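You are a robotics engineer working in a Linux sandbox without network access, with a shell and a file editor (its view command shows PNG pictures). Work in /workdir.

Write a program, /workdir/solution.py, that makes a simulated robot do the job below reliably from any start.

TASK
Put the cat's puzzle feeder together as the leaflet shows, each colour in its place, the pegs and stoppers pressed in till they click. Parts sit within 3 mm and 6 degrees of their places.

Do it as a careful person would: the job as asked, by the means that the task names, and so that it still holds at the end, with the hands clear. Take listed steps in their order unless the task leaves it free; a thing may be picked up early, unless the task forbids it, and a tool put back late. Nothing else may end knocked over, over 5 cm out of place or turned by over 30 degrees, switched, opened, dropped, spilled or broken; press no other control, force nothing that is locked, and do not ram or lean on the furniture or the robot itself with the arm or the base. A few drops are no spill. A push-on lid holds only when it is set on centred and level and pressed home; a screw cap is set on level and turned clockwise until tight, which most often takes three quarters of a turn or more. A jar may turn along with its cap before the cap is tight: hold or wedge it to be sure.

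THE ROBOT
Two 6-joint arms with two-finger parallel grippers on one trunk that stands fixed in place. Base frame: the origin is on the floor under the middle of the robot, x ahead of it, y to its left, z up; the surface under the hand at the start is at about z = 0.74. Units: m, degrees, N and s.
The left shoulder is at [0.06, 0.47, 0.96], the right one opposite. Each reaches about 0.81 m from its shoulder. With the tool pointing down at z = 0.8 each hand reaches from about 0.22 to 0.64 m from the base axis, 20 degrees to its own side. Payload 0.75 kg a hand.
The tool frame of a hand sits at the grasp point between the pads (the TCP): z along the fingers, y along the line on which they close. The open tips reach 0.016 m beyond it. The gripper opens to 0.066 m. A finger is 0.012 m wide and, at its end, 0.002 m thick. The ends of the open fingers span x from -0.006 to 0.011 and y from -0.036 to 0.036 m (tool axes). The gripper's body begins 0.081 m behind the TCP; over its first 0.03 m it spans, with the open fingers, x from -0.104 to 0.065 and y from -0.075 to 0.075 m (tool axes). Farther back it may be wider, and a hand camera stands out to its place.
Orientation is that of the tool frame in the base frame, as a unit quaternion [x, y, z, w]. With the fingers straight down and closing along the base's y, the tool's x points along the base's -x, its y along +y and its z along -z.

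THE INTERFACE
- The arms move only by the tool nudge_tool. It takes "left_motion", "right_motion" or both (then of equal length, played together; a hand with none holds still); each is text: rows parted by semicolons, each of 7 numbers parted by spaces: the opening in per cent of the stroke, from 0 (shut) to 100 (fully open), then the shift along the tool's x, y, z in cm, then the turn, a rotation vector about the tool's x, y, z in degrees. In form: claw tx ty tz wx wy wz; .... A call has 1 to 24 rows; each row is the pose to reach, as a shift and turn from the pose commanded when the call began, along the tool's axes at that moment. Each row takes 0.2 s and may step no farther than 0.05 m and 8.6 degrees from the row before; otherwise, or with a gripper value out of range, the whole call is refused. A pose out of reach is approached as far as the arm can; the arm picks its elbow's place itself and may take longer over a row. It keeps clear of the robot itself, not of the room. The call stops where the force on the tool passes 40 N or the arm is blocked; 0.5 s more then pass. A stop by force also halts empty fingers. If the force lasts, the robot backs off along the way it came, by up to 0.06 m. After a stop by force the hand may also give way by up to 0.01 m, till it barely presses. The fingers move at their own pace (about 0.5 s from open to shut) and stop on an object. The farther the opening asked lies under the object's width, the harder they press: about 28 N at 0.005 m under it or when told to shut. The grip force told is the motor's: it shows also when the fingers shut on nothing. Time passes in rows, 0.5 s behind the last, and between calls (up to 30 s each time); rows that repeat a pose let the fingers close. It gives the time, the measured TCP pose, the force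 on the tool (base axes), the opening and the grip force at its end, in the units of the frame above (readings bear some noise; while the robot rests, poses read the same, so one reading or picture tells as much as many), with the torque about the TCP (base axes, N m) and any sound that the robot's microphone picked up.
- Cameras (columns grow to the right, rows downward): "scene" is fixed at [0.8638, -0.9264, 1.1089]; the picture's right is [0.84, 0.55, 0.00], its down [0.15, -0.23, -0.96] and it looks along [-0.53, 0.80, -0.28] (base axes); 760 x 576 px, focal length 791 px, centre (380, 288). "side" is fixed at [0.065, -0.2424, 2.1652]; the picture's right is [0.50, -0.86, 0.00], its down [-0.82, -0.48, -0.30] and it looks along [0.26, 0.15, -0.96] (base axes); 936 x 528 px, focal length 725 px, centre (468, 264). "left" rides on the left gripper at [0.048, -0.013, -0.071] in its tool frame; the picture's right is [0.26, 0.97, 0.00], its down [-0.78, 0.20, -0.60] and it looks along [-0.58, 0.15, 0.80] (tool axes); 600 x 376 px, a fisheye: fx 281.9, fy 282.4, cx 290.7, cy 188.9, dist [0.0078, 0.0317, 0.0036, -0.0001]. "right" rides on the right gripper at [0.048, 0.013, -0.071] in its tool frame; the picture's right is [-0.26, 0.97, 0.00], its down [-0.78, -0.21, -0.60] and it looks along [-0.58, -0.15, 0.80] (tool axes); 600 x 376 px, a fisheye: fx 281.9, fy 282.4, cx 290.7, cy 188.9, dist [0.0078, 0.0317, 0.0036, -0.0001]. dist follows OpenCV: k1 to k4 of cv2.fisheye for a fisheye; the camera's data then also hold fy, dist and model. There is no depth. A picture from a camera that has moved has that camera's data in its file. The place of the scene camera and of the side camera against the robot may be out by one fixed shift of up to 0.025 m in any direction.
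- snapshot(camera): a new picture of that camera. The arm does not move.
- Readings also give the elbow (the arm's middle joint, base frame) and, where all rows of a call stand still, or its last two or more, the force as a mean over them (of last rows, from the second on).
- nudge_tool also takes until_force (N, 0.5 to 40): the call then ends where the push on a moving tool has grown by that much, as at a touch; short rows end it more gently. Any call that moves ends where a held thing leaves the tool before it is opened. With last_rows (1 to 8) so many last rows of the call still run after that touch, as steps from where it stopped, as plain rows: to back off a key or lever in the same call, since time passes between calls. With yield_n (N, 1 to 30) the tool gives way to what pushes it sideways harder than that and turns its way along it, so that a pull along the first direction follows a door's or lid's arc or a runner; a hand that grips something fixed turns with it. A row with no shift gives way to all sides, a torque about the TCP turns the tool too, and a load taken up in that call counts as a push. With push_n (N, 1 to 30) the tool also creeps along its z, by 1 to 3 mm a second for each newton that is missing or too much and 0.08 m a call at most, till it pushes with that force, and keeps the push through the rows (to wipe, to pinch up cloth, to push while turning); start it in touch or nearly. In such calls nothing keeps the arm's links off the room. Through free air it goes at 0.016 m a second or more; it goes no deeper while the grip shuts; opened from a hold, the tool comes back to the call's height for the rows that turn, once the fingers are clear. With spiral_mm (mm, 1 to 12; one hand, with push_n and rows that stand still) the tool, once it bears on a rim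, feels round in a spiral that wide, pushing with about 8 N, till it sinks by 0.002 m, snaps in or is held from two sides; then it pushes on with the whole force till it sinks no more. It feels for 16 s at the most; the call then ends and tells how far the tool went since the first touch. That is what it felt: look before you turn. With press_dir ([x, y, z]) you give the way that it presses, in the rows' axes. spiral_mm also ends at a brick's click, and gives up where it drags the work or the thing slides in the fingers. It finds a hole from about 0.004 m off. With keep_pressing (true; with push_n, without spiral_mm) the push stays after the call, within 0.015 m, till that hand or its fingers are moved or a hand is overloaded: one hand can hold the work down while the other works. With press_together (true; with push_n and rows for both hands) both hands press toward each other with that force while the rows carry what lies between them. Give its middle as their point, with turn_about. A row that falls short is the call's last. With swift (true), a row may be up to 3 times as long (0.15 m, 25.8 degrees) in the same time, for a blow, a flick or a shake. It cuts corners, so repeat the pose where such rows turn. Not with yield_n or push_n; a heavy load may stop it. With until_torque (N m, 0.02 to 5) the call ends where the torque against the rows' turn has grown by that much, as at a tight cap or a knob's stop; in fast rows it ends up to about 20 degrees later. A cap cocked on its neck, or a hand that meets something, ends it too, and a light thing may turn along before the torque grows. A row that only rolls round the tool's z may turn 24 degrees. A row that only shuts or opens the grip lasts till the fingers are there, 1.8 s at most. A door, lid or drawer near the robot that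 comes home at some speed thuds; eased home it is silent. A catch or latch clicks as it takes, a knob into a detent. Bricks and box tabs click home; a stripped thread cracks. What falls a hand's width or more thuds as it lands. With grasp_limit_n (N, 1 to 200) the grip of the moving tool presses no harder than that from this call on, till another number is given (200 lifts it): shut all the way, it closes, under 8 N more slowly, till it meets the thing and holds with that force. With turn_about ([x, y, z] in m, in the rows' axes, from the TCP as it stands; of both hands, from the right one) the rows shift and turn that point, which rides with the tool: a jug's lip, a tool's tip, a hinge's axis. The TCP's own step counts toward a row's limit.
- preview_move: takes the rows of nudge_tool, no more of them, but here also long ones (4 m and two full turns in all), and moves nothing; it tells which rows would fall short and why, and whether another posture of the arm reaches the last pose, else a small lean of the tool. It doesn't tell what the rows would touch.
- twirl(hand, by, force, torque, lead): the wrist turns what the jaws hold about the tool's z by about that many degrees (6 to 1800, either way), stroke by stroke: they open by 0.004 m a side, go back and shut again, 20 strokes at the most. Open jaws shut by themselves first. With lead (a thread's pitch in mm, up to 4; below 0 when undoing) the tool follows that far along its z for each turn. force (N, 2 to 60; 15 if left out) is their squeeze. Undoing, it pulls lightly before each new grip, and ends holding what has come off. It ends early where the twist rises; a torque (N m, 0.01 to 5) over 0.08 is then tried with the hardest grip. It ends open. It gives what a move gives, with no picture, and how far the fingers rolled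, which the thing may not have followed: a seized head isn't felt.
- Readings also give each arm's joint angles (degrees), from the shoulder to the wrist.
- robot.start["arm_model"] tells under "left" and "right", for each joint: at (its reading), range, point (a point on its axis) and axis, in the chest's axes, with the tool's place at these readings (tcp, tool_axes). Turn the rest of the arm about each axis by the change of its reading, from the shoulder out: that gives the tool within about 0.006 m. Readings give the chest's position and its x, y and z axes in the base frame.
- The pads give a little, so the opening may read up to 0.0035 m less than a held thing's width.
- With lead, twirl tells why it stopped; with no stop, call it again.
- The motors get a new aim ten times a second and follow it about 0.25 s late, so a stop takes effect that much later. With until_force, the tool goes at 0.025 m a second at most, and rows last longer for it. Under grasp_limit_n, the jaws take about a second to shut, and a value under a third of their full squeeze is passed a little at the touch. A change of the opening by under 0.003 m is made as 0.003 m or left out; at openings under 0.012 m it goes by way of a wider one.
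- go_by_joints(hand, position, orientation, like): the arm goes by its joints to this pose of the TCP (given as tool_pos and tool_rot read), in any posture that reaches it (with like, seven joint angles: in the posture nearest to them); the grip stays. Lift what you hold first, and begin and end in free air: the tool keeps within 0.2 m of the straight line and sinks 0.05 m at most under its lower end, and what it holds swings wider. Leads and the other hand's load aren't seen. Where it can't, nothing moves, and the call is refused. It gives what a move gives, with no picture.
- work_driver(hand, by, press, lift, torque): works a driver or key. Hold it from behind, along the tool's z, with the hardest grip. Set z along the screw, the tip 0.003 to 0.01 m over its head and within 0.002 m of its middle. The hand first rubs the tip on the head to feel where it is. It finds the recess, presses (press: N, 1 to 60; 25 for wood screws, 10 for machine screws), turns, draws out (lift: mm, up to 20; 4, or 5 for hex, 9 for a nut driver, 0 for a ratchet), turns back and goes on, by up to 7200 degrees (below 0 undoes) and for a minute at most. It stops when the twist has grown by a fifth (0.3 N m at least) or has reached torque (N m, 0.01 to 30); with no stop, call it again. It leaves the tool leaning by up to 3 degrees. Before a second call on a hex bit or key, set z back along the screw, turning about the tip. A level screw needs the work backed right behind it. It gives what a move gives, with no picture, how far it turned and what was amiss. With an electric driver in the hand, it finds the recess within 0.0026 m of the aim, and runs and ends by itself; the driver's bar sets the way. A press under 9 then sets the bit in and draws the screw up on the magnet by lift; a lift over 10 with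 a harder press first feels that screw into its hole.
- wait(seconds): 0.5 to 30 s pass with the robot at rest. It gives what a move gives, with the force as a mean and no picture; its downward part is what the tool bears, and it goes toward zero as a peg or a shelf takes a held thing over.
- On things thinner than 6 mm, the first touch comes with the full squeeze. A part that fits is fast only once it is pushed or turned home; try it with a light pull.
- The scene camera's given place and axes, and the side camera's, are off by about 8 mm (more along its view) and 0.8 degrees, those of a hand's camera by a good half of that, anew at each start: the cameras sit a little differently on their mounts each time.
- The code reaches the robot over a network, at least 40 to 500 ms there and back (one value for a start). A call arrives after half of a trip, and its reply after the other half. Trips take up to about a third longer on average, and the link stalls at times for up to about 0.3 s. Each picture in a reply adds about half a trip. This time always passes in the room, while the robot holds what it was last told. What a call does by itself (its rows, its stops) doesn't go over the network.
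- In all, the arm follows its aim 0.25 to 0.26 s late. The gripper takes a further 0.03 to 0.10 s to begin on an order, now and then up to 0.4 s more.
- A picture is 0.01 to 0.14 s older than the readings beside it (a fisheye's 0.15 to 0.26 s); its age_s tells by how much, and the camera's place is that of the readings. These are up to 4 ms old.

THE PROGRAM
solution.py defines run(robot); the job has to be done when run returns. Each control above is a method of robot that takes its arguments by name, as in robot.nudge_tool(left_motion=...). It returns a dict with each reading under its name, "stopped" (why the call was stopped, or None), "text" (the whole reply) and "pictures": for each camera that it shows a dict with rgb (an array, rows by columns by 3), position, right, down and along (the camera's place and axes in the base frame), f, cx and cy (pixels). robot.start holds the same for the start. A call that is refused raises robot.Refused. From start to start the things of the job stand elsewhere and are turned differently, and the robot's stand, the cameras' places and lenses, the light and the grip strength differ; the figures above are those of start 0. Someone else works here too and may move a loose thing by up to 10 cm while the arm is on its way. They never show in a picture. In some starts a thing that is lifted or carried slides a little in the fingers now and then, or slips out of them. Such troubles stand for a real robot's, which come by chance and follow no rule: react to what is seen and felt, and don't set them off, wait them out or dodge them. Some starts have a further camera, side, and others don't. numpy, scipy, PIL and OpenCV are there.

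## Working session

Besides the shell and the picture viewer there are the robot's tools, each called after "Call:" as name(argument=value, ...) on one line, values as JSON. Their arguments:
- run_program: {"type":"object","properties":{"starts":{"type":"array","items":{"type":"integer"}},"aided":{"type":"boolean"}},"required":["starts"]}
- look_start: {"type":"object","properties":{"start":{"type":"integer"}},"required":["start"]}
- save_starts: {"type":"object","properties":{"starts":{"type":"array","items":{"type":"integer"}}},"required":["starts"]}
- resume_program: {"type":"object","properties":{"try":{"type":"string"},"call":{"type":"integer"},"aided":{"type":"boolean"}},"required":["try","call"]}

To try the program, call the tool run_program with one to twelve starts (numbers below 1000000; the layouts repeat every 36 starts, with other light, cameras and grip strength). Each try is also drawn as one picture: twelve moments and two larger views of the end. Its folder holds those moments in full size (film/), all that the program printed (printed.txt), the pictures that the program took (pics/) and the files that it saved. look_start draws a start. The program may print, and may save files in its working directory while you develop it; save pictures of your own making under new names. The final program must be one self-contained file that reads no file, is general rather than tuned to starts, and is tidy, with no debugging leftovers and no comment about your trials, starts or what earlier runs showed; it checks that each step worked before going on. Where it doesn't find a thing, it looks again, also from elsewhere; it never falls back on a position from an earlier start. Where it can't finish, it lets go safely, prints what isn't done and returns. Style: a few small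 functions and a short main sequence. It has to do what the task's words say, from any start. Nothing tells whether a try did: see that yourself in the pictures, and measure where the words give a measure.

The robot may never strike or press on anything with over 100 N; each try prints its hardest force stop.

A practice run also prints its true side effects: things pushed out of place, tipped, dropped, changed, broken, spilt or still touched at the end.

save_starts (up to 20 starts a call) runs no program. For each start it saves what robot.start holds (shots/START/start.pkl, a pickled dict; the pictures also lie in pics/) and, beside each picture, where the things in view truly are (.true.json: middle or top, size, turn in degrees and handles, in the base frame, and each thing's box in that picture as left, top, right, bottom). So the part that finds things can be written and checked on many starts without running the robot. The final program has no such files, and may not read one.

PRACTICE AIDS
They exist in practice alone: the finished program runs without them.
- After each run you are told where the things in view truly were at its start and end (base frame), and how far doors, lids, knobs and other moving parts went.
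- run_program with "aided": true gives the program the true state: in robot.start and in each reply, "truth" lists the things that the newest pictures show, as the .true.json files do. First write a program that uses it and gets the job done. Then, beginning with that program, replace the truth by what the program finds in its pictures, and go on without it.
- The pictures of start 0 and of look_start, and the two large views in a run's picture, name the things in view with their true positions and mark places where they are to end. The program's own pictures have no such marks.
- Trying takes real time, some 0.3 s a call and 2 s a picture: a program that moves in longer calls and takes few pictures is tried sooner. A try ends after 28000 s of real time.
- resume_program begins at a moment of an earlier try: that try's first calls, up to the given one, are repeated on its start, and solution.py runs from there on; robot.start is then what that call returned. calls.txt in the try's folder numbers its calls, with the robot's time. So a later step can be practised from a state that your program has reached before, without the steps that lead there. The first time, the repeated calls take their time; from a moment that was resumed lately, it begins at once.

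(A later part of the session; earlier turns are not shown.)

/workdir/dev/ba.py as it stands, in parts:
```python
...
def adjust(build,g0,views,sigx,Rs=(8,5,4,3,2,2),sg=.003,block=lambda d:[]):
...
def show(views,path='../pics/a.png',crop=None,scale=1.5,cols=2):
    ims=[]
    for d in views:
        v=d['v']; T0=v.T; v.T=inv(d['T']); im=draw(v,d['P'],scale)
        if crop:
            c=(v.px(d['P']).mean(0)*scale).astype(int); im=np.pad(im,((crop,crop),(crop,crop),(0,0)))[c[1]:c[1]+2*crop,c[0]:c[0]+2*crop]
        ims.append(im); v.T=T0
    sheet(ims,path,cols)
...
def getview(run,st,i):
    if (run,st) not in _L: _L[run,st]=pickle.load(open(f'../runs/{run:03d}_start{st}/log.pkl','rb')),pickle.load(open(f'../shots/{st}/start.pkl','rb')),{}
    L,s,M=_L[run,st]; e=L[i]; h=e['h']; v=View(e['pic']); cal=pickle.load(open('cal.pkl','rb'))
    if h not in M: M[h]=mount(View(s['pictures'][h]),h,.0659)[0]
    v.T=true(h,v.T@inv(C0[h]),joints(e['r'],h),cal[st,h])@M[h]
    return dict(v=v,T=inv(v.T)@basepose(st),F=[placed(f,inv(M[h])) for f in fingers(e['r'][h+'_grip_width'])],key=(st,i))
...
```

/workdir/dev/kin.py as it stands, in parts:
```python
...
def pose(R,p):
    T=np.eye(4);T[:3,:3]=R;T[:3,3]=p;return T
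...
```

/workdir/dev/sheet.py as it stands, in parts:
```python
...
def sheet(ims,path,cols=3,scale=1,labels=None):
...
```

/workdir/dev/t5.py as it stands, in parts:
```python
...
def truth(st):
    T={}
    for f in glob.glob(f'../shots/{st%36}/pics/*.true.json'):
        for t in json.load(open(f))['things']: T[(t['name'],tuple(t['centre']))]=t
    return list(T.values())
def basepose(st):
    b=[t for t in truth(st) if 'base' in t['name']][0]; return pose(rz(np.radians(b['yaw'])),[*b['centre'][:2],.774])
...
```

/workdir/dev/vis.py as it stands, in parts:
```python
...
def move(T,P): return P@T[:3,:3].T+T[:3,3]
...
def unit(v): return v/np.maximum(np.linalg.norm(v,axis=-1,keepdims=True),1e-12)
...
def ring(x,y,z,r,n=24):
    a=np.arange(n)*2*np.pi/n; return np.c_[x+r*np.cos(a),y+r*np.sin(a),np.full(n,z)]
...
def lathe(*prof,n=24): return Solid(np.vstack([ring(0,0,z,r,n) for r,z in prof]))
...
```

```bash
cd /workdir; cat dev/ba.py; cat dev/t5.py; cat dev/t7.py; cat dev/sheet.py; cat solution.py
```

```text
from t7 import *
from scipy.spatial import cKDTree
def placed(s,T): return Solid(move(T,s.pts))
def contour(solids,loops,eye,step=.012,block=(),self_hide=True):
    E=[s.edges(eye) for s in solids]+[(l,np.roll(l,-1,0)) for l in loops]
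    P,D,W=sample(np.vstack([e[0] for e in E]),np.vstack([e[1] for e in E]),eye,step)
    k=shown(eye,P,solids,-.0002)&shown(eye,P,block,.001) if self_hide else np.ones(len(P),bool)
    return P[k],D[k]
def adjust(build,g0,views,sigx,Rs=(8,5,4,3,2,2),sg=.003,block=lambda d:[]):
    "views: dicts with v, T (model->camera), F (blocking solids in camera frame), key (shared pose group or None)"
    names=list(g0); g=np.array(list(g0.values()),float)
    for R in Rs:
        mods=[build(**dict(zip(names,g+1e-4*e))) for e in np.vstack([np.zeros(len(g)),np.eye(len(g))])]
        keys=sorted({d['key'] for d in views}); N=len(g)+6*len(keys); H=np.zeros((N,N)); b=np.zeros(N); H[range(len(g)),range(len(g))]=1/sg**2
        for d in views:
            v,T=d['v'],d['T']; eye=inv(T)[:3,3]; P,D=contour(*mods[0],eye); k=v.inside(v.proj(move(T,P)))&shown(np.zeros(3),move(T,P),d['F']); P,D=P[k],D[k]; d['P']=P
            if len(P)<5: continue
            q,n,wt=look(v,T,P,D,R); f=lambda T,P:((v.proj(move(T,P))-q)*n).sum(1); r=f(T,P); J=[]; base=None
            for m in mods:
                Q,E=contour(*m,eye,.004,self_hide=False); j=cKDTree(np.c_[Q,abs(E)*.01]).query(np.c_[P,abs(D)*.01])[1]; Q,E=Q[j],E[j]
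                rr=f(T,Q+E*((P-Q)*E).sum(1)[:,None])
                if base is None: base=rr
                else: J.append(np.clip((rr-base)/1e-4,-8000,8000))
            J+=[(f(T@twist(1e-6*e),P)-r)/1e-6 for e in np.eye(6)]; J=np.array(J).T; w=wt/(1+(r/(R/4))**2)
            ix=np.r_[0:len(g),len(g)+6*keys.index(d['key'])+np.arange(6)]; H[np.ix_(ix,ix)]+=J.T@(J*w[:,None]); b[ix]-=J.T@(r*w); d['good']=np.mean((abs(r)<1)*(wt>.15))
        H[range(len(g),N),range(len(g),N)]+=np.tile(1/np.array(sigx)**2,len(keys))
        x=np.linalg.solve(H,b); g+=x[:len(g)]
        for d in views: i=len(g)+6*keys.index(d['key']); d['T']=d['T']@twist(x[i:i+6])
    print({k:round(float(a)*1000,2) for k,a in zip(names,g)}); print('sd',np.round(np.sqrt(np.diag(np.linalg.inv(H))[:len(g)])*1e3,2)); print('good',[round(float(d.get('good',0)),2) for d in views])
    return dict(zip(names,g))
def show(views,path='../pics/a.png',crop=None,scale=1.5,cols=2):
    ims=[]
    for d in views:
        v=d['v']; T0=v.T; v.T=inv(d['T']); im=draw(v,d['P'],scale)
        if crop:
            c=(v.px(d['P']).mean(0)*scale).astype(int); im=np.pad(im,((crop,crop),(crop,crop),(0,0)))[c[1]:c[1]+2*crop,c[0]:c[0]+2*crop]
        ims.append(im); v.T=T0
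    sheet(ims,path,cols)
_L={}
def getview(run,st,i):
    if (run,st) not in _L: _L[run,st]=pickle.load(open(f'../runs/{run:03d}_start{st}/log.pkl','rb')),pickle.load(open(f'../shots/{st}/start.pkl','rb')),{}
    L,s,M=_L[run,st]; e=L[i]; h=e['h']; v=View(e['pic']); cal=pickle.load(open('cal.pkl','rb'))
    if h not in M: M[h]=mount(View(s['pictures'][h]),h,.0659)[0]
    v.T=true(h,v.T@inv(C0[h]),joints(e['r'],h),cal[st,h])@M[h]
    return dict(v=v,T=inv(v.T)@basepose(st),F=[placed(f,inv(M[h])) for f in fingers(e['r'][h+'_grip_width'])],key=(st,i))
G=np.array([-.135,-.015,.06,.0144,.0223,.045,.044,.024,.07,.0051,-.125,.061,-.054,.0227,.056,.038,-.052,.0067,.0707])
import pickle,json,glob
from vis import *
from sheet import *
def truth(st):
    T={}
    for f in glob.glob(f'../shots/{st%36}/pics/*.true.json'):
        for t in json.load(open(f))['things']: T[(t['name'],tuple(t['centre']))]=t
    return list(T.values())
def basepose(st):
    b=[t for t in truth(st) if 'base' in t['name']][0]; return pose(rz(np.radians(b['yaw'])),[*b['centre'][:2],.774])
names='pu1 pu2 pv pw ph gu0 gdu gv0 gv1 gr wu0 wdu wv wr su0 sdu sv sw sh'.split()
g0=np.array([-.137,-.0165,.06,.015,.023,.044,.044,.026,.07,.0055,-.1255,.061,-.055,.0228,.056,.0375,-.052,.007,.071])
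def loops(g):
    pu1,pu2,pv,pw,ph,gu0,gdu,gv0,gv1,gr,wu0,wdu,wv,wr,su0,sdu,sv,sw,sh=g
    return [rect(0,0,0,.32,.2),rect(pu1,pv,0,pw,ph),rect(pu2,pv,0,pw,ph)]+[ring(gu0+i*gdu,v,0,gr,16) for i in range(3) for v in(gv0,gv1)]+[ring(wu0+i*wdu,wv,0,wr,32) for i in range(3)]+[rect(su0+i*sdu,sv,0,sw,sh) for i in range(3)]
def segs(L): return np.vstack(L),np.vstack([np.roll(l,-1,0) for l in L])
a,b=segs(loops(g0)); n=np.maximum(np.round(np.linalg.norm(b-a,axis=1)/.004).astype(int),1); I=np.repeat(np.arange(len(n)),n); tt=(np.arange(n.sum())-np.repeat(np.cumsum(n)-n,n)+.5)/n[I]
def bpts(g):
    a,b=segs(loops(g)); return a[I]+tt[:,None]*(b-a)[I],unit(b-a)[I]
if __name__=='__main__':
    D=[]
    for run,st in [(4,0),(4,3),(4,16),(4,24)]+[(5,s) for s in (3,8,17,24,25,33)]:
        L=pickle.load(open(f'../runs/{run:03d}_start{st}/log.pkl','rb')); s=pickle.load(open(f'../shots/{st}/start.pkl','rb'))
        M={h:mount(View(s['pictures'][h]),h,.0659)[0] for h in C0}; B=basepose(st); last={}
        for i,e in enumerate(L):
            if e['pic'] is None or e.get('tag') in('finger','look'): continue
            if run==4 and (i in(0,11,14,15,16,17,18,19,20,21,22) or (i>=22 and st in(0,16))): continue
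            h=e['h']; v=View(e['pic']); Tr=v.T@inv(C0[h]); Tc=Tr@M[h]; F=fingers(e['r'][h+'_grip_width'])
            def pts(T,g=g0):
                P,Dd=bpts(g); k=shown(M[h][:3,3],move(M[h]@T,P),F)&v.inside(v.proj(move(T,P)))&(move(T,P)[:,2]>0); return P[k],Dd[k],k
            # twist about the camera
            if run==5 and h in last: Tc=Tr@last[h]@M[h]
            T=inv(Tc)@B
            P,Dd,_=pts(T); Pc=move(T,P)
            if len(P)<60: continue
            x=coarse(v,np.eye(4),Pc,Dd@T[:3,:3].T,np.array([.008,.008,.008,.04,.04,.04])*(.3 if h in last and run==5 else 1),steps=((1,8),(.5,5),(.3,3),(.15,2),(.07,1.5)),n=1200)
            T=twist(x)@T
            x,good,H=refine(v,T,np.zeros(6),lambda T:pts(T)[:2],np.array([.01]*3+[.05]*3),(8,5,3,2))
            T=T@twist(x); Tt=B@inv(T)@inv(M[h])
            if good>.5: last[h]=inv(Tr)@Tt
            D.append(dict(run=run,st=st,i=i,h=h,e=e,T=T,M=M[h],B=B,Tr=Tr,good=good))
        print(run,st,' '.join('%d:%.2f'%(d['i'],d['good']) for d in D if d['st']==st and d['run']==run),flush=True)
    pickle.dump(D,open('D.pkl','wb'))
from t5 import *
from scipy.optimize import least_squares
np.set_printoptions(linewidth=200,precision=2,suppress=True)
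def torque(h,q):
    s=-1 if h=='left' else 1
    R1=rz(s*q[0])@ry(q[1]); e=R1@[.06,0,.3]; R2=R1@ry(q[2]); w=e+R2@[0,0,.3]; R3=R2@rz(s*q[3]); R4=R3@ry(q[4]); R5=R4@rz(s*q[5])
    g=np.array([0,0,-9.81]); ms=[(.8,R1@[.03,0,.2]),(.8,e+R2@[0,0,.16]),(.75,w+R5@[-.015,0,.085])]
    tq=lambda o,a,ms:sum(m*np.cross(p-o,g)@a for m,p in ms)
    return np.array([0,tq(0*e,R1[:,1],ms),tq(e,R1[:,1],ms[1:]),s*tq(w,R2[:,2],ms[2:]),tq(w,R3[:,1],ms[2:]),s*tq(w,R4[:,2],ms[2:])])
def true(h,Tr,q,c):
    t=torque(h,q); qq=q+c[:6]+np.r_[0,c[9:14]]*t
    T=fk(h,qq)@inv(fk(h,q))@Tr; T[:3,3]+=c[6:9]; return T
if __name__=='__main__':
  D=pickle.load(open('D2.pkl','rb')); cal={}
  for st in (0,3,16,24):
    for h in C0:
        S=[d for d in D if d['st']==st and d['h']==h and d['good']>.84 and (d['run']==4 or d['i']==11)]
        if not S: continue
        for flex in (1e-6,1):
            sig=np.r_[[.05]*6,[.001]*3,np.array([.003,.003,.02,.02,.05])*flex]
            def res(c): return np.array([untwist(inv(true(h,d['Tr'],joints(d['e']['r'],h),c))@d['Tt']) for d in S])
            s=least_squares(lambda c:np.r_[(res(c*sig)/[.0005,.0005,.0005,.002,.002,.002]).ravel(),c],np.zeros(14),loss='soft_l1'); c=s.x*sig; r=res(c)
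            print(st,h,len(S),np.degrees(c[:6]),c[6:9]*1e3,np.degrees(c[9:]),'rms',r[:,:3].std(0)*1e3,np.degrees(r[:,3:].std(0)))
        cal[st,h]=c
  pickle.dump(cal,open('cal.pkl','wb'))
  print(torque('right',np.radians([46,34,87,0,48,3])),torque('right',np.radians([21,-4,118,0,68,21])))
import cv2,numpy as np
def sheet(ims,path,cols=3,scale=1,labels=None):
    ims=[cv2.resize(np.ascontiguousarray(i[...,::-1]),None,fx=scale,fy=scale,interpolation=cv2.INTER_CUBIC) for i in ims]
    H=max(i.shape[0] for i in ims);W=max(i.shape[1] for i in ims)
    out=np.zeros((H*((len(ims)+cols-1)//cols),W*cols,3),'u1')
    for k,i in enumerate(ims):
        if labels is not None: cv2.putText(i,str(labels[k]),(4,16),0,0.5,(0,255,255),1,cv2.LINE_AA)
        out[k//cols*H:k//cols*H+i.shape[0],k%cols*W:k%cols*W+i.shape[1]]=i
    cv2.imwrite(path,out)
import sys, time, pickle
sys.path.insert(0,'/workdir/dev')
from vis import *
def run(robot):
    log=[]; cmd={}; grip={'left':100,'right':100}; rng=np.random.default_rng(int(robot.start['left_tool_pos'][0]*1e4))
    def go(h,p,az,tilt,roll=0):
        T=pose(aim(az,tilt,roll),p); cmd[h]=T
        return robot.go_by_joints(hand=h,position=list(p),orientation=Rot.from_matrix(T[:3,:3]).as_quat().tolist())
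    def nudge(h,T,n=1,hold=0):
        x=untwist(inv(cmd[h])@T); cmd[h]=T
        rows=['%g '%grip[h]+' '.join('%.4f'%a for a in np.r_[x[:3]*100,np.degrees(x[3:])]*min(1,(k+1)/n)) for k in range(n+hold)]
        return robot.nudge_tool(**{h+'_motion':';'.join(rows)})
    def rec(tag,h,r,pic=True):
        log.append(dict(tag=tag,h=h,T=cmd[h],r=r,pic=robot.snapshot(camera=h)['pictures'][h] if pic else None))
    for h,s in(('left',1),('right',-1)):
        go(h,[0.58,0.40*s,0.93],0,15)
        for g in (100,60,30,0):
            grip[h]=g; rec('finger',h,nudge(h,cmd[h],1,2))
    grip['left']=50
    nudge('left',cmd['left'])
    grip['right']=100
    nudge('right',cmd['right'])
    go('right',[0.42,-0.06,1.12],60,35)
    for roll in (0,90):
        go('left',[0.45,0.06,1.0],-30,40,roll)
        r=robot.wait(seconds=0.5); rec('look','right',r)
    go('left',[0.3,0.35,1.0],0,0)
    h='right'
    az=rng.uniform(10,50); r=go(h,[0.42,-0.10,0.83],az,rng.uniform(10,40)); rec('small',h,r,False); T0=cmd[h]
    rec('small',h,robot.wait(seconds=2))
    for k in range(30):
        x=untwist(inv(T0)@cmd[h])*.7+rng.normal(size=6)*[.004,.004,.004,.004,.004,.004]*rng.choice([.5,1,2])
        rec('small',h,nudge(h,T0@twist(x)),False)
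        rec('small',h,robot.wait(seconds=0.5),k%2==0)
    pickle.dump(log,open('log.pkl','wb'))
```

View /workdir/start0/pics/000_side.png

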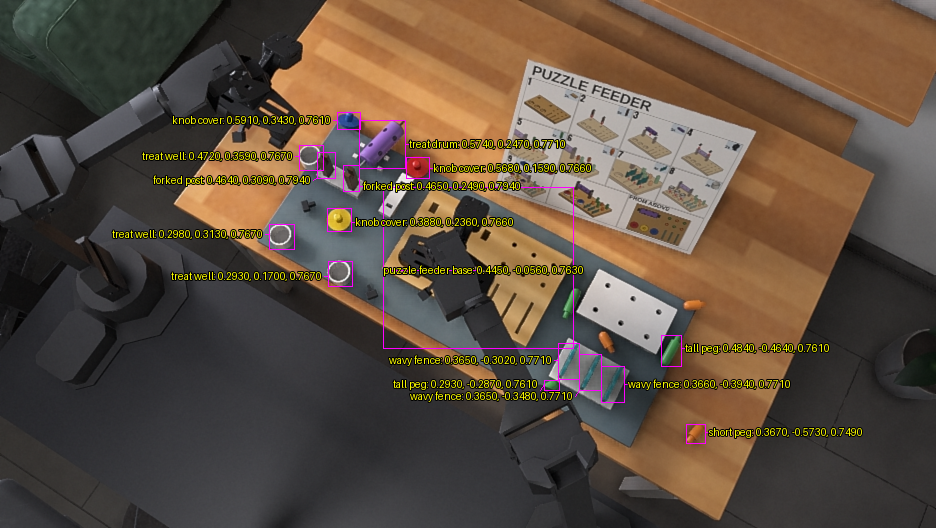

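```bash
cd /workdir/dev; cat > s1.py <<'E'
from ba import *
L=pickle.load(open('../runs/004_start3/log.pkl','rb'))
print(len(L)); ims=[e['pic']['rgb'] for e in L]
sheet(ims,'../pics/a.png',5,0.62,labels=range(len(L)))
for t in truth(3): print(t['name'],t['centre'],t.get('size'),t.get('yaw'), {k:v for k,v in t.items() if k not in('name','centre','size','yaw','box')})
E
python s1.py
```

```text
30
puzzle feeder base [0.456, 0.028, 0.763] [0.32, 0.2, 0.022] -89.0 {'tilt': 0, 'foot_top_z': [0.752, 0.774]}
wavy fence [0.373, -0.217, 0.771] [0.006, 0.07, 0.039] -89.0 {'tilt': 0, 'foot_top_z': [0.752, 0.791]}
wavy fence [0.374, -0.263, 0.771] [0.006, 0.07, 0.039] -89.0 {'tilt': 0, 'foot_top_z': [0.752, 0.791]}
wavy fence [0.374, -0.309, 0.771] [0.006, 0.07, 0.039] -89.0 {'tilt': 0, 'foot_top_z': [0.752, 0.791]}
treat well [0.483, 0.458, 0.764] [0.044, 0.044, 0.03] 7.0 {'tilt': 34, 'foot_top_z': [0.737, 0.79]}
treat well [0.323, 0.322, 0.767] [0.044, 0.044, 0.03] -89.0 {'tilt': 0, 'foot_top_z': [0.752, 0.782]}
treat well [0.323, 0.242, 0.767] [0.044, 0.044, 0.03] -89.0 {'tilt': 0, 'foot_top_z': [0.752, 0.782]}
knob cover [0.404, 0.42, 0.766] [0.048, 0.048, 0.029] -16.0 {'tilt': 0, 'foot_top_z': [0.752, 0.781]}
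knob cover [0.385, 0.32, 0.766] [0.048, 0.048, 0.029] -4.0 {'tilt': 0, 'foot_top_z': [0.752, 0.781]}
knob cover [0.31, 0.4, 0.766] [0.048, 0.048, 0.029] 14.0 {'tilt': 0, 'foot_top_z': [0.752, 0.781]}
forked post [0.477, 0.394, 0.794] [0.014, 0.022, 0.085] -89.0 {'tilt': 0, 'foot_top_z': [0.752, 0.837]}
forked post [0.478, 0.334, 0.794] [0.014, 0.022, 0.085] -89.0 {'tilt': 0, 'foot_top_z': [0.752, 0.837]}
treat drum [0.552, 0.339, 0.777] [0.138, 0.038, 0.038] -89.0 {'tilt': 0, 'foot_top_z': [0.758, 0.796]}
tall peg [0.302, -0.311, 0.761] [0.018, 0.018, 0.065] 155.0 {'tilt': 90, 'foot_top_z': [0.75, 0.771]}
short peg [0.473, -0.165, 0.761] [0.018, 0.018, 0.043] 128.0 {'tilt': 90, 'foot_top_z': [0.75, 0.771]}
tall peg [0.518, -0.175, 0.761] [0.018, 0.018, 0.065] -85.0 {'tilt': 90, 'foot_top_z': [0.75, 0.771]}
```

View /workdir/pics/a.png

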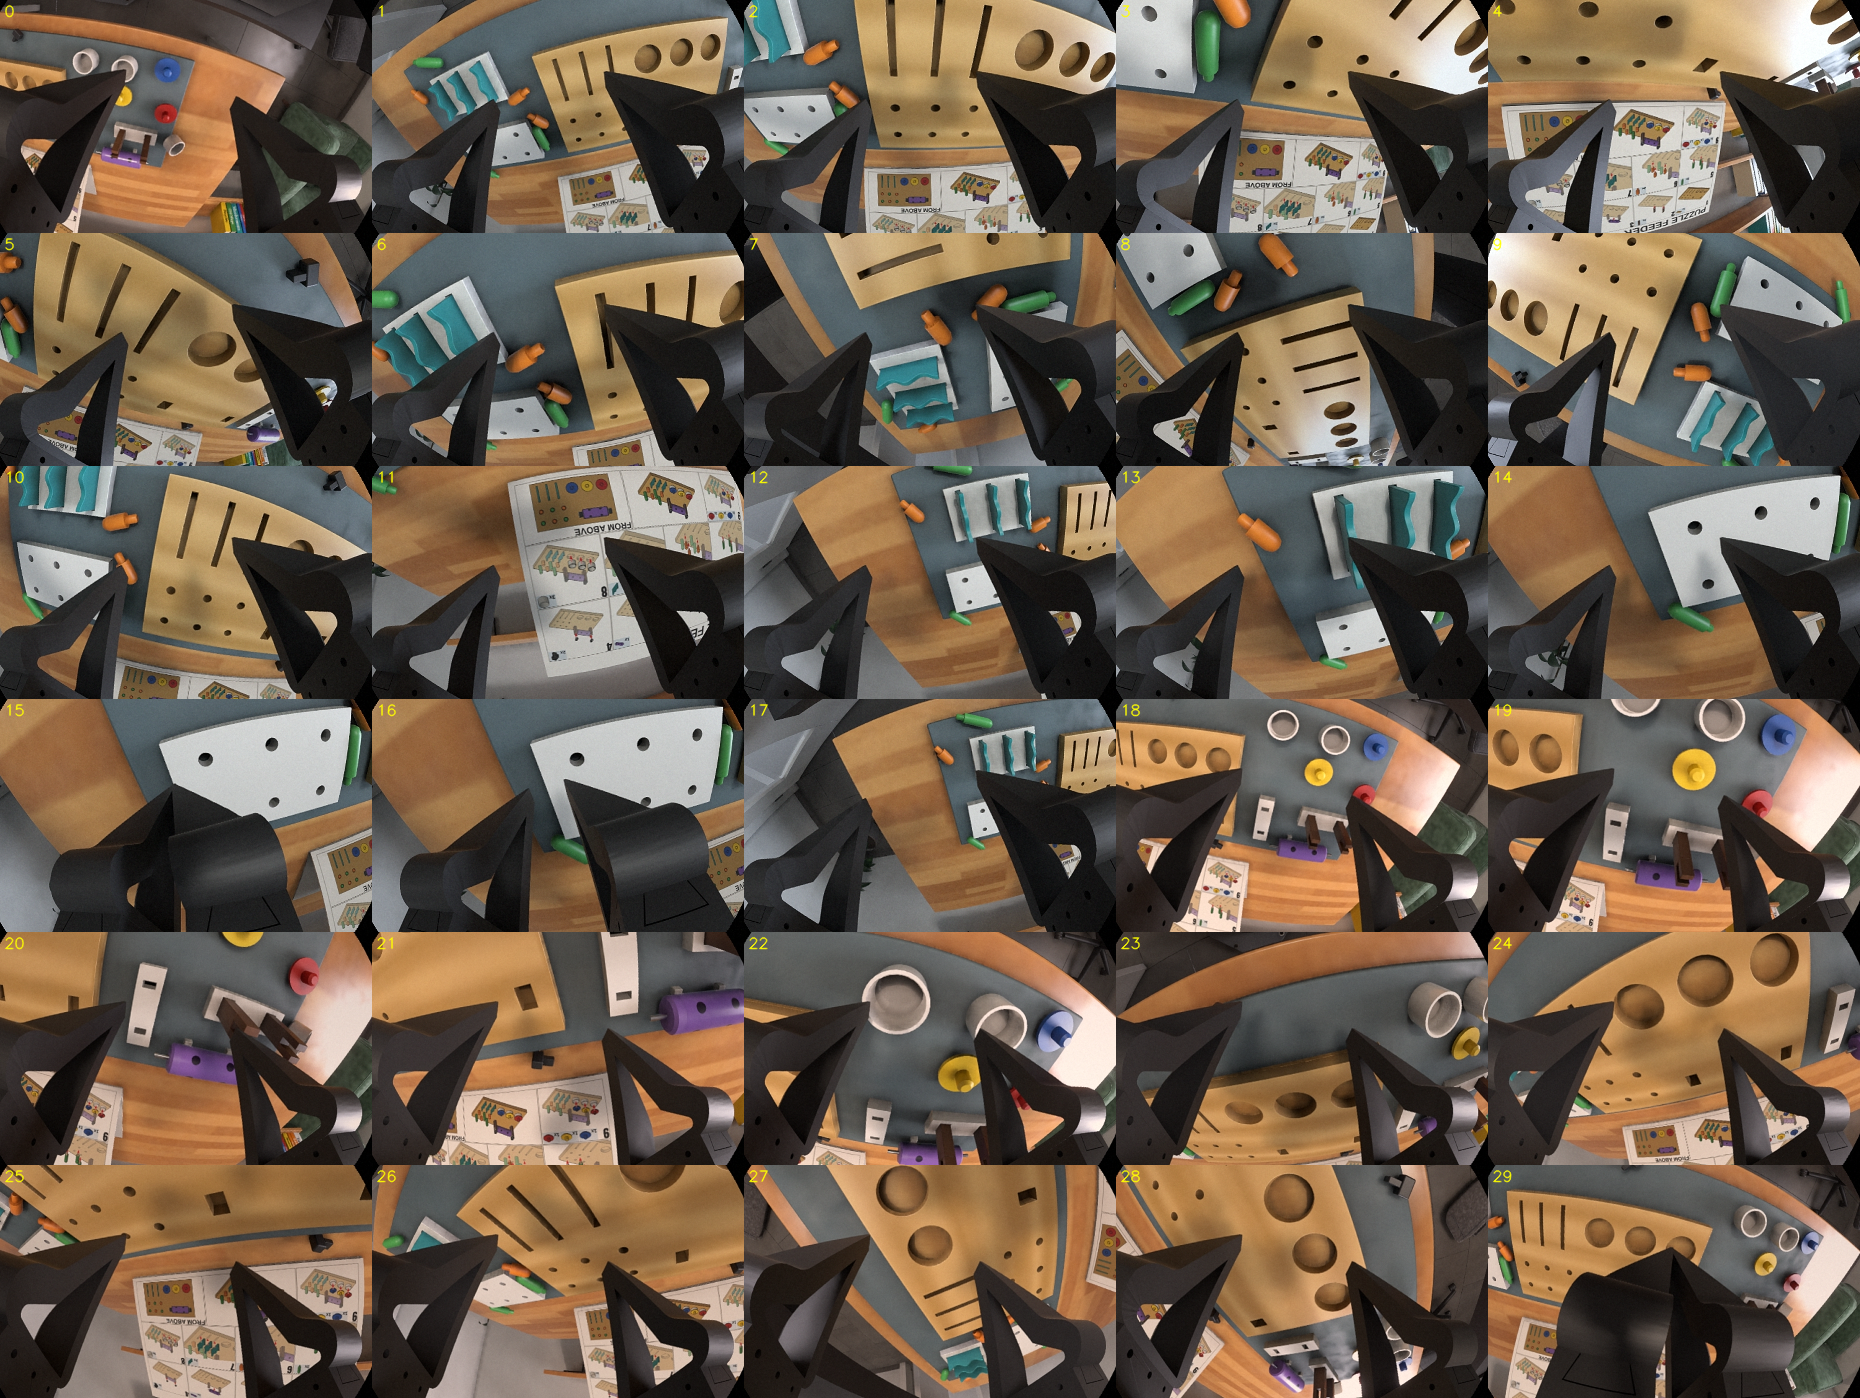

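```bash
cd /workdir/dev; cat > s1.py <<'E'
from ba import *
L=pickle.load(open('../runs/004_start3/log.pkl','rb'))
def c(i,x,y,w=50):
    x=int((x-372*(i%5))/.62);y=int((y-233*(i//5))/.62); im=np.pad(L[i]['pic']['rgb'],((w,w),(w,w),(0,0)))[y:y+2*w,x:x+2*w]
    return cv2.resize(((im/255.)**.6*255).astype('u1'),(400,400),interpolation=cv2.INTER_CUBIC)
sheet([c(5,302,272,40),c(10,333,482,40),c(28,1402,1187,40),c(21,541,1061,40),c(25,320,1244,40),c(9,1521,377,40),c(13,1260,531),c(8,1278,255),c(20,240,1015,70),c(20,285,1040,70),c(21,690,1012,70),c(22,960,1075,60),c(22,896,1000,70),c(13,1460,525,90),c(7,910,380,90),c(3,1208,45,70)],'../pics/a.png',4)
E
python s1.py
```

```text
(no output)
```

View /workdir/pics/a.png

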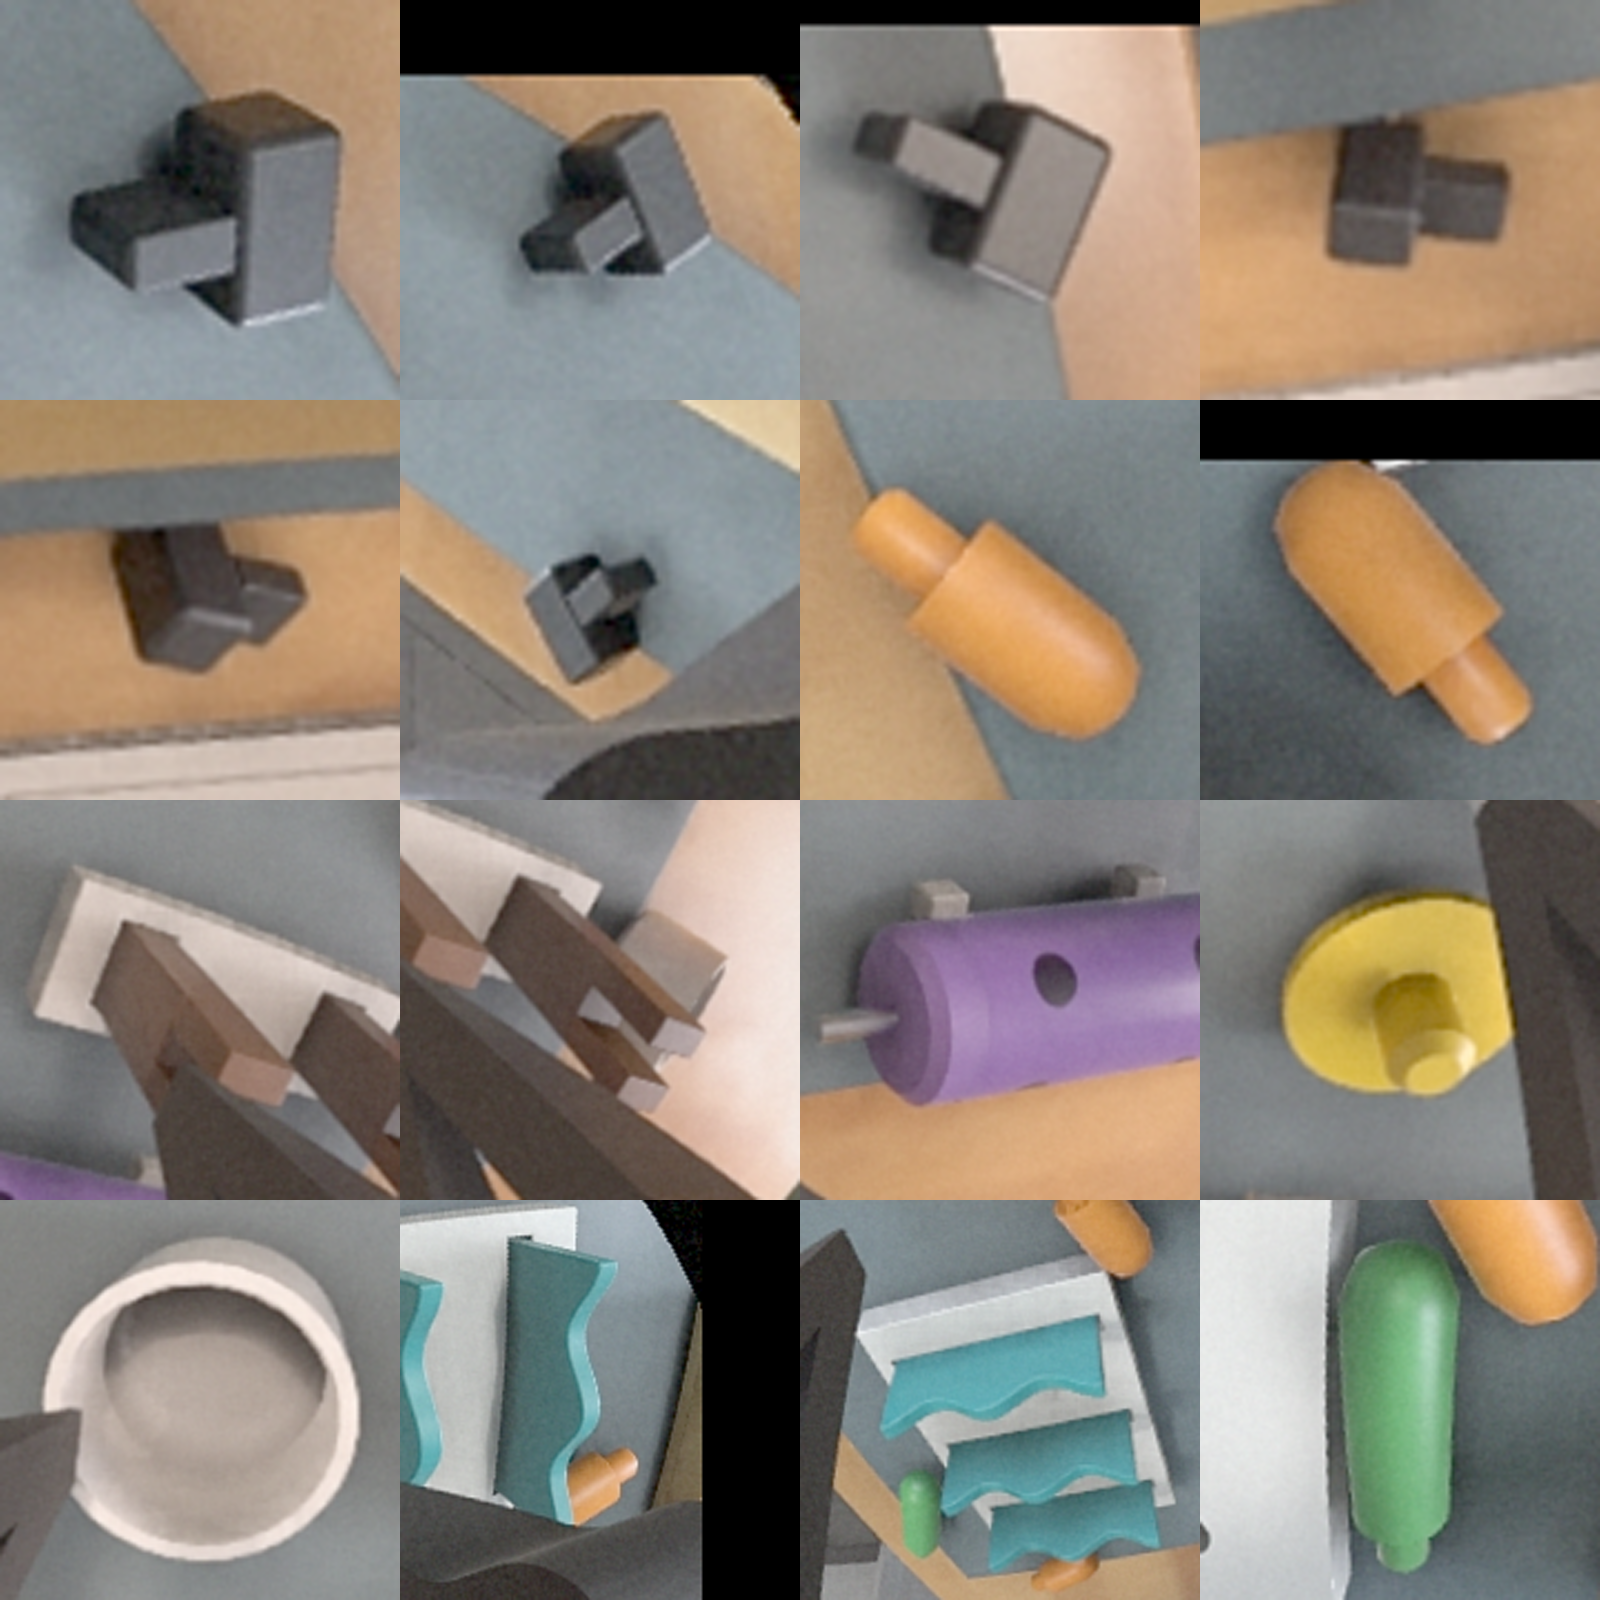

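```bash
cd /workdir/dev; cat > s2.py <<'E'
from ba import *
import sys
D2=pickle.load(open('D2.pkl','rb'))
def gv(st,i):
    d=getview(4,st,i)
    for e in D2:
        if (e['run'],e['st'],e['i'])==(4,st,i) and e['good']>.8: d['T']=e['T']; d['ref']=True
    return d
def tri(ds,uvs):
    A=0;b=0
    for d,uv in zip(ds,uvs):
        C=inv(d['T']); r=C[:3,:3]@d['v'].ray(uv); M=np.eye(3)-np.outer(r,r); A=A+M; b=b+M@C[:3,3]
    return np.linalg.solve(A,b)
def sp(i,x,y): return np.array([int((x-372*(i%5))/.62),int((y-233*(i//5))/.62)])
def fit(build,g0,ds,X,sig=(.003,.003,.003,.1,.1,.1),Rs=(6,5,4,3,2,2,2),crop=160,scale=4,cols=4,path='../pics/a.png'):
    for d in ds: d['T']=d['T']@X; d['key']=0
    g=adjust(build,g0,ds,sig,Rs); show(ds,path,crop,scale,cols); return g
if __name__=='__main__':
    ds=[gv(3,i) for i in (5,10,28,9)]; print([d.get('ref') for d in ds])
    o=[sp(5,302,272)-40,sp(10,333,482)-40,sp(28,1402,1187)-40]
    P=[tri(ds[:3],[a+np.array(u)/5-.4 for a,u in zip(o,uv)]) for uv in([(250,152),(222,160),(230,112)],[(337,140),(265,115),(310,148)],[(245,322),(268,272),(172,262)],[(135,240),(172,243),(102,117)],[(135,290),(190,275),(92,160)])]
    P=np.array(P); print(P*1e3)
    z=unit(P[1]-P[0]); y=P[2]-P[0]; y=unit(y-z*(y@z)); x=np.cross(y,z); print(x,y,z)
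    c=(P[0]+P[2])/2-.008*x*np.sign(x[2])
    def build(a,b,h,ta,tb,th): return [box(-a,a,-b,b,0,h),box(-ta,ta,-tb,tb,-th,.001)],[]
    X=pose(np.c_[x,y,z],c)
    fit(build,dict(a=.008,b=.011,h=.011,ta=.007,tb=.003,th=.012),ds,X)
    print(inv(gv(3,5)['T'])@ds[0]['T'])
E
python s2.py
```

```text
[True, True, True, True]
[[ -19.81 -164.93   -7.93]
 [ -26.06 -174.11   -7.5 ]
 [ -35.2  -153.44   -7.92]
 [ -16.48 -149.54   -8.65]
 [ -20.73 -146.33   -7.87]]
[0.02 0.03 1.  ] [-0.83  0.56  0.  ] [-0.56 -0.83  0.04]
{'a': 6.7, 'b': 10.49, 'h': 12.11, 'ta': 6.28, 'tb': 3.14, 'th': 14.06}
sd [0.24 0.11 0.3  0.3  0.12 0.29]
good [0.81, 0.83, 0.92, 0.85]
[[-0.02 -0.79 -0.61 -0.03]
 [-0.01  0.61 -0.79 -0.16]
 [ 1.   -0.01 -0.01 -0.01]
 [ 0.    0.    0.    1.  ]]
```

View /workdir/pics/a.png

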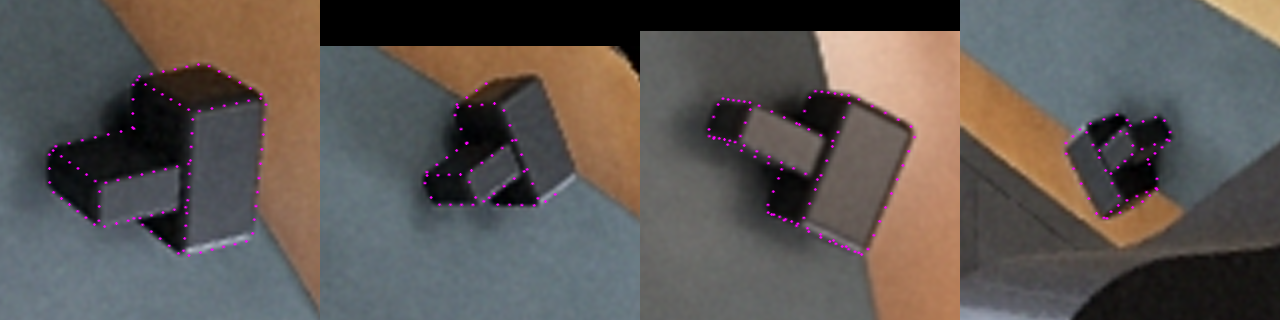

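```bash
cd /workdir/dev; cat > s3.py <<'E'
from s2 import *
B=basepose(3)
def tr(name,k=0):
    t=[t for t in truth(3) if name in t['name']][k]; return t,move(inv(B),np.array(t['centre']))
out=[]
def grab(): out.append(cv2.imread('../pics/a.png')[...,::-1])
# peg
ds=[gv(3,i) for i in (8,6,7,9,10,2)]
p0=tri(ds[:2],[sp(8,1293,273),sp(6,542,347)]);p1=tri(ds[:2],[sp(8,1264,236),sp(6,510,365)]); print(p0,p1)
z=unit(p1-p0); x=unit(np.cross(z,[0,0,1])); X=pose(np.c_[x,np.cross(z,x),z],p0+.012*z)
def peg(r,h,tr,th,c): return [lathe((r,0),*[(r*np.cos(a),h-r+r*np.sin(a)) for a in np.radians([0,22,45,67,85])]),lathe((tr,.001),(tr,c-th),(tr-c,-th))],[]
fit(peg,dict(r=.009,h=.031,tr=.0048,th=.012,c=.0012),ds,X,cols=6,crop=130,scale=2.5); grab()
# post
ds=[gv(3,i) for i in (20,19,18,22,28,0)]
t,c=tr('post',1); X=pose(np.eye(3),[c[0],c[1],-.022])
def post(a,b,h,s,d): return [box(-a,a,-b,b,.016,h-d),box(-a,a,s,b,.016,h),box(-a,a,-b,-s,.016,h)],[]
fit(post,dict(a=.007,b=.011,h=.085,s=.0035,d=.025),ds,X,sig=(.001,.001,.0001,.01,.01,.01),cols=6,crop=130,scale=2); grab()
ds=[gv(3,i) for i in (20,19,18,22,28,0)]
t,c=tr('post',0); X=pose(np.eye(3),[c[0],c[1],-.022])
fit(post,dict(a=.007,b=.011,h=.085,s=.0035,d=.025),ds,X,sig=(.001,.001,.0001,.01,.01,.01),cols=6,crop=130,scale=2); grab()
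ds=[gv(3,i) for i in (20,19,18,21,28,22)]
t,c=tr('drum',0); X=pose(ry(np.pi/2),c)
def drum(r,h,c,ar,ah): return [lathe((r-c,-h),(r,c-h),(r,h-c),(r-c,h)),lathe((ar,-ah),(ar,ah))],[]
fit(drum,dict(r=.019,h=.049,c=.003,ar=.0025,ah=.069),ds,X,sig=(.001,.001,.001,.01,.01,.01),cols=6,crop=130,scale=2); grab()
ds=[gv(3,i) for i in (22,19,18,23,29,0)]
t,c=tr('cover',1); X=pose(np.eye(3),[c[0],c[1],-.022])
def cover(r,z0,z1,kr,h,c): return [lathe((r,z0),(r,z1)),lathe((kr,z0),(kr,h-c),(kr-c,h))],[]
fit(cover,dict(r=.024,z0=.004,z1=.008,kr=.007,h=.029,c=.002),ds,X,sig=(.001,.001,.0001,.01,.01,.01),cols=6,crop=130,scale=2); grab()
ds=[gv(3,i) for i in (22,19,18,23,29,0)]
t,c=tr('well',2); X=pose(np.eye(3),[c[0],c[1],-.022])
def well(r,h,ri): return [lathe((r,0),(r,h))],[ring(0,0,h+.0001,ri)]
fit(well,dict(r=.022,h=.03,ri=.019),ds,X,sig=(.001,.001,.0001,.01,.01,.01),cols=6,crop=130,scale=2); grab()
sheet(out,'../pics/a.png',1)
E
python s3.py
```

```text
[ 0.19 -0.05 -0.02] [ 0.23 -0.03 -0.02]
{'r': 9.14, 'h': 30.56, 'tr': 5.03, 'th': 13.13, 'c': 2.01}
sd [0.07 0.2  0.11 0.24 0.38]
good [1.0, 0.93, 0.96, 0.93, 0.95, 0.99]
{'a': 6.8, 'b': 10.84, 'h': 84.96, 's': 3.6, 'd': 23.25}
sd [0.08 0.12 0.29 0.23 0.64]
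good [0.53, 0.76, 0.67, 0.31, 0.71, 0.41]
{'a': 6.85, 'b': 10.81, 'h': 85.17, 's': 3.69, 'd': 23.41}
sd [0.15 0.1  0.33 0.16 0.52]
good [0.79, 0.67, 0.7, 0.42, 0.45, 0.97]
{'r': 19.25, 'h': 50.01, 'c': 2.57, 'ar': 0.94, 'ah': 68.01}
sd [0.1  0.5  0.67 0.16 0.31]
good [0.86, 0.74, 0.68, 0.76, 0.78, 0.46]
{'r': 24.38, 'z0': 10.82, 'z1': 10.35, 'kr': 7.84, 'h': 29.73, 'c': 3.99}
sd [0.11 0.47 0.52 0.16 0.87 1.06]
good [0.77, 0.92, 0.96, 1.0, 0.98, 0.74]
{'r': 22.16, 'h': 29.74, 'ri': 19.28}
sd [0.05 0.15 0.07]
good [0.62, 0.87, 0.91, 0.86, 0.91, 0.78]
```

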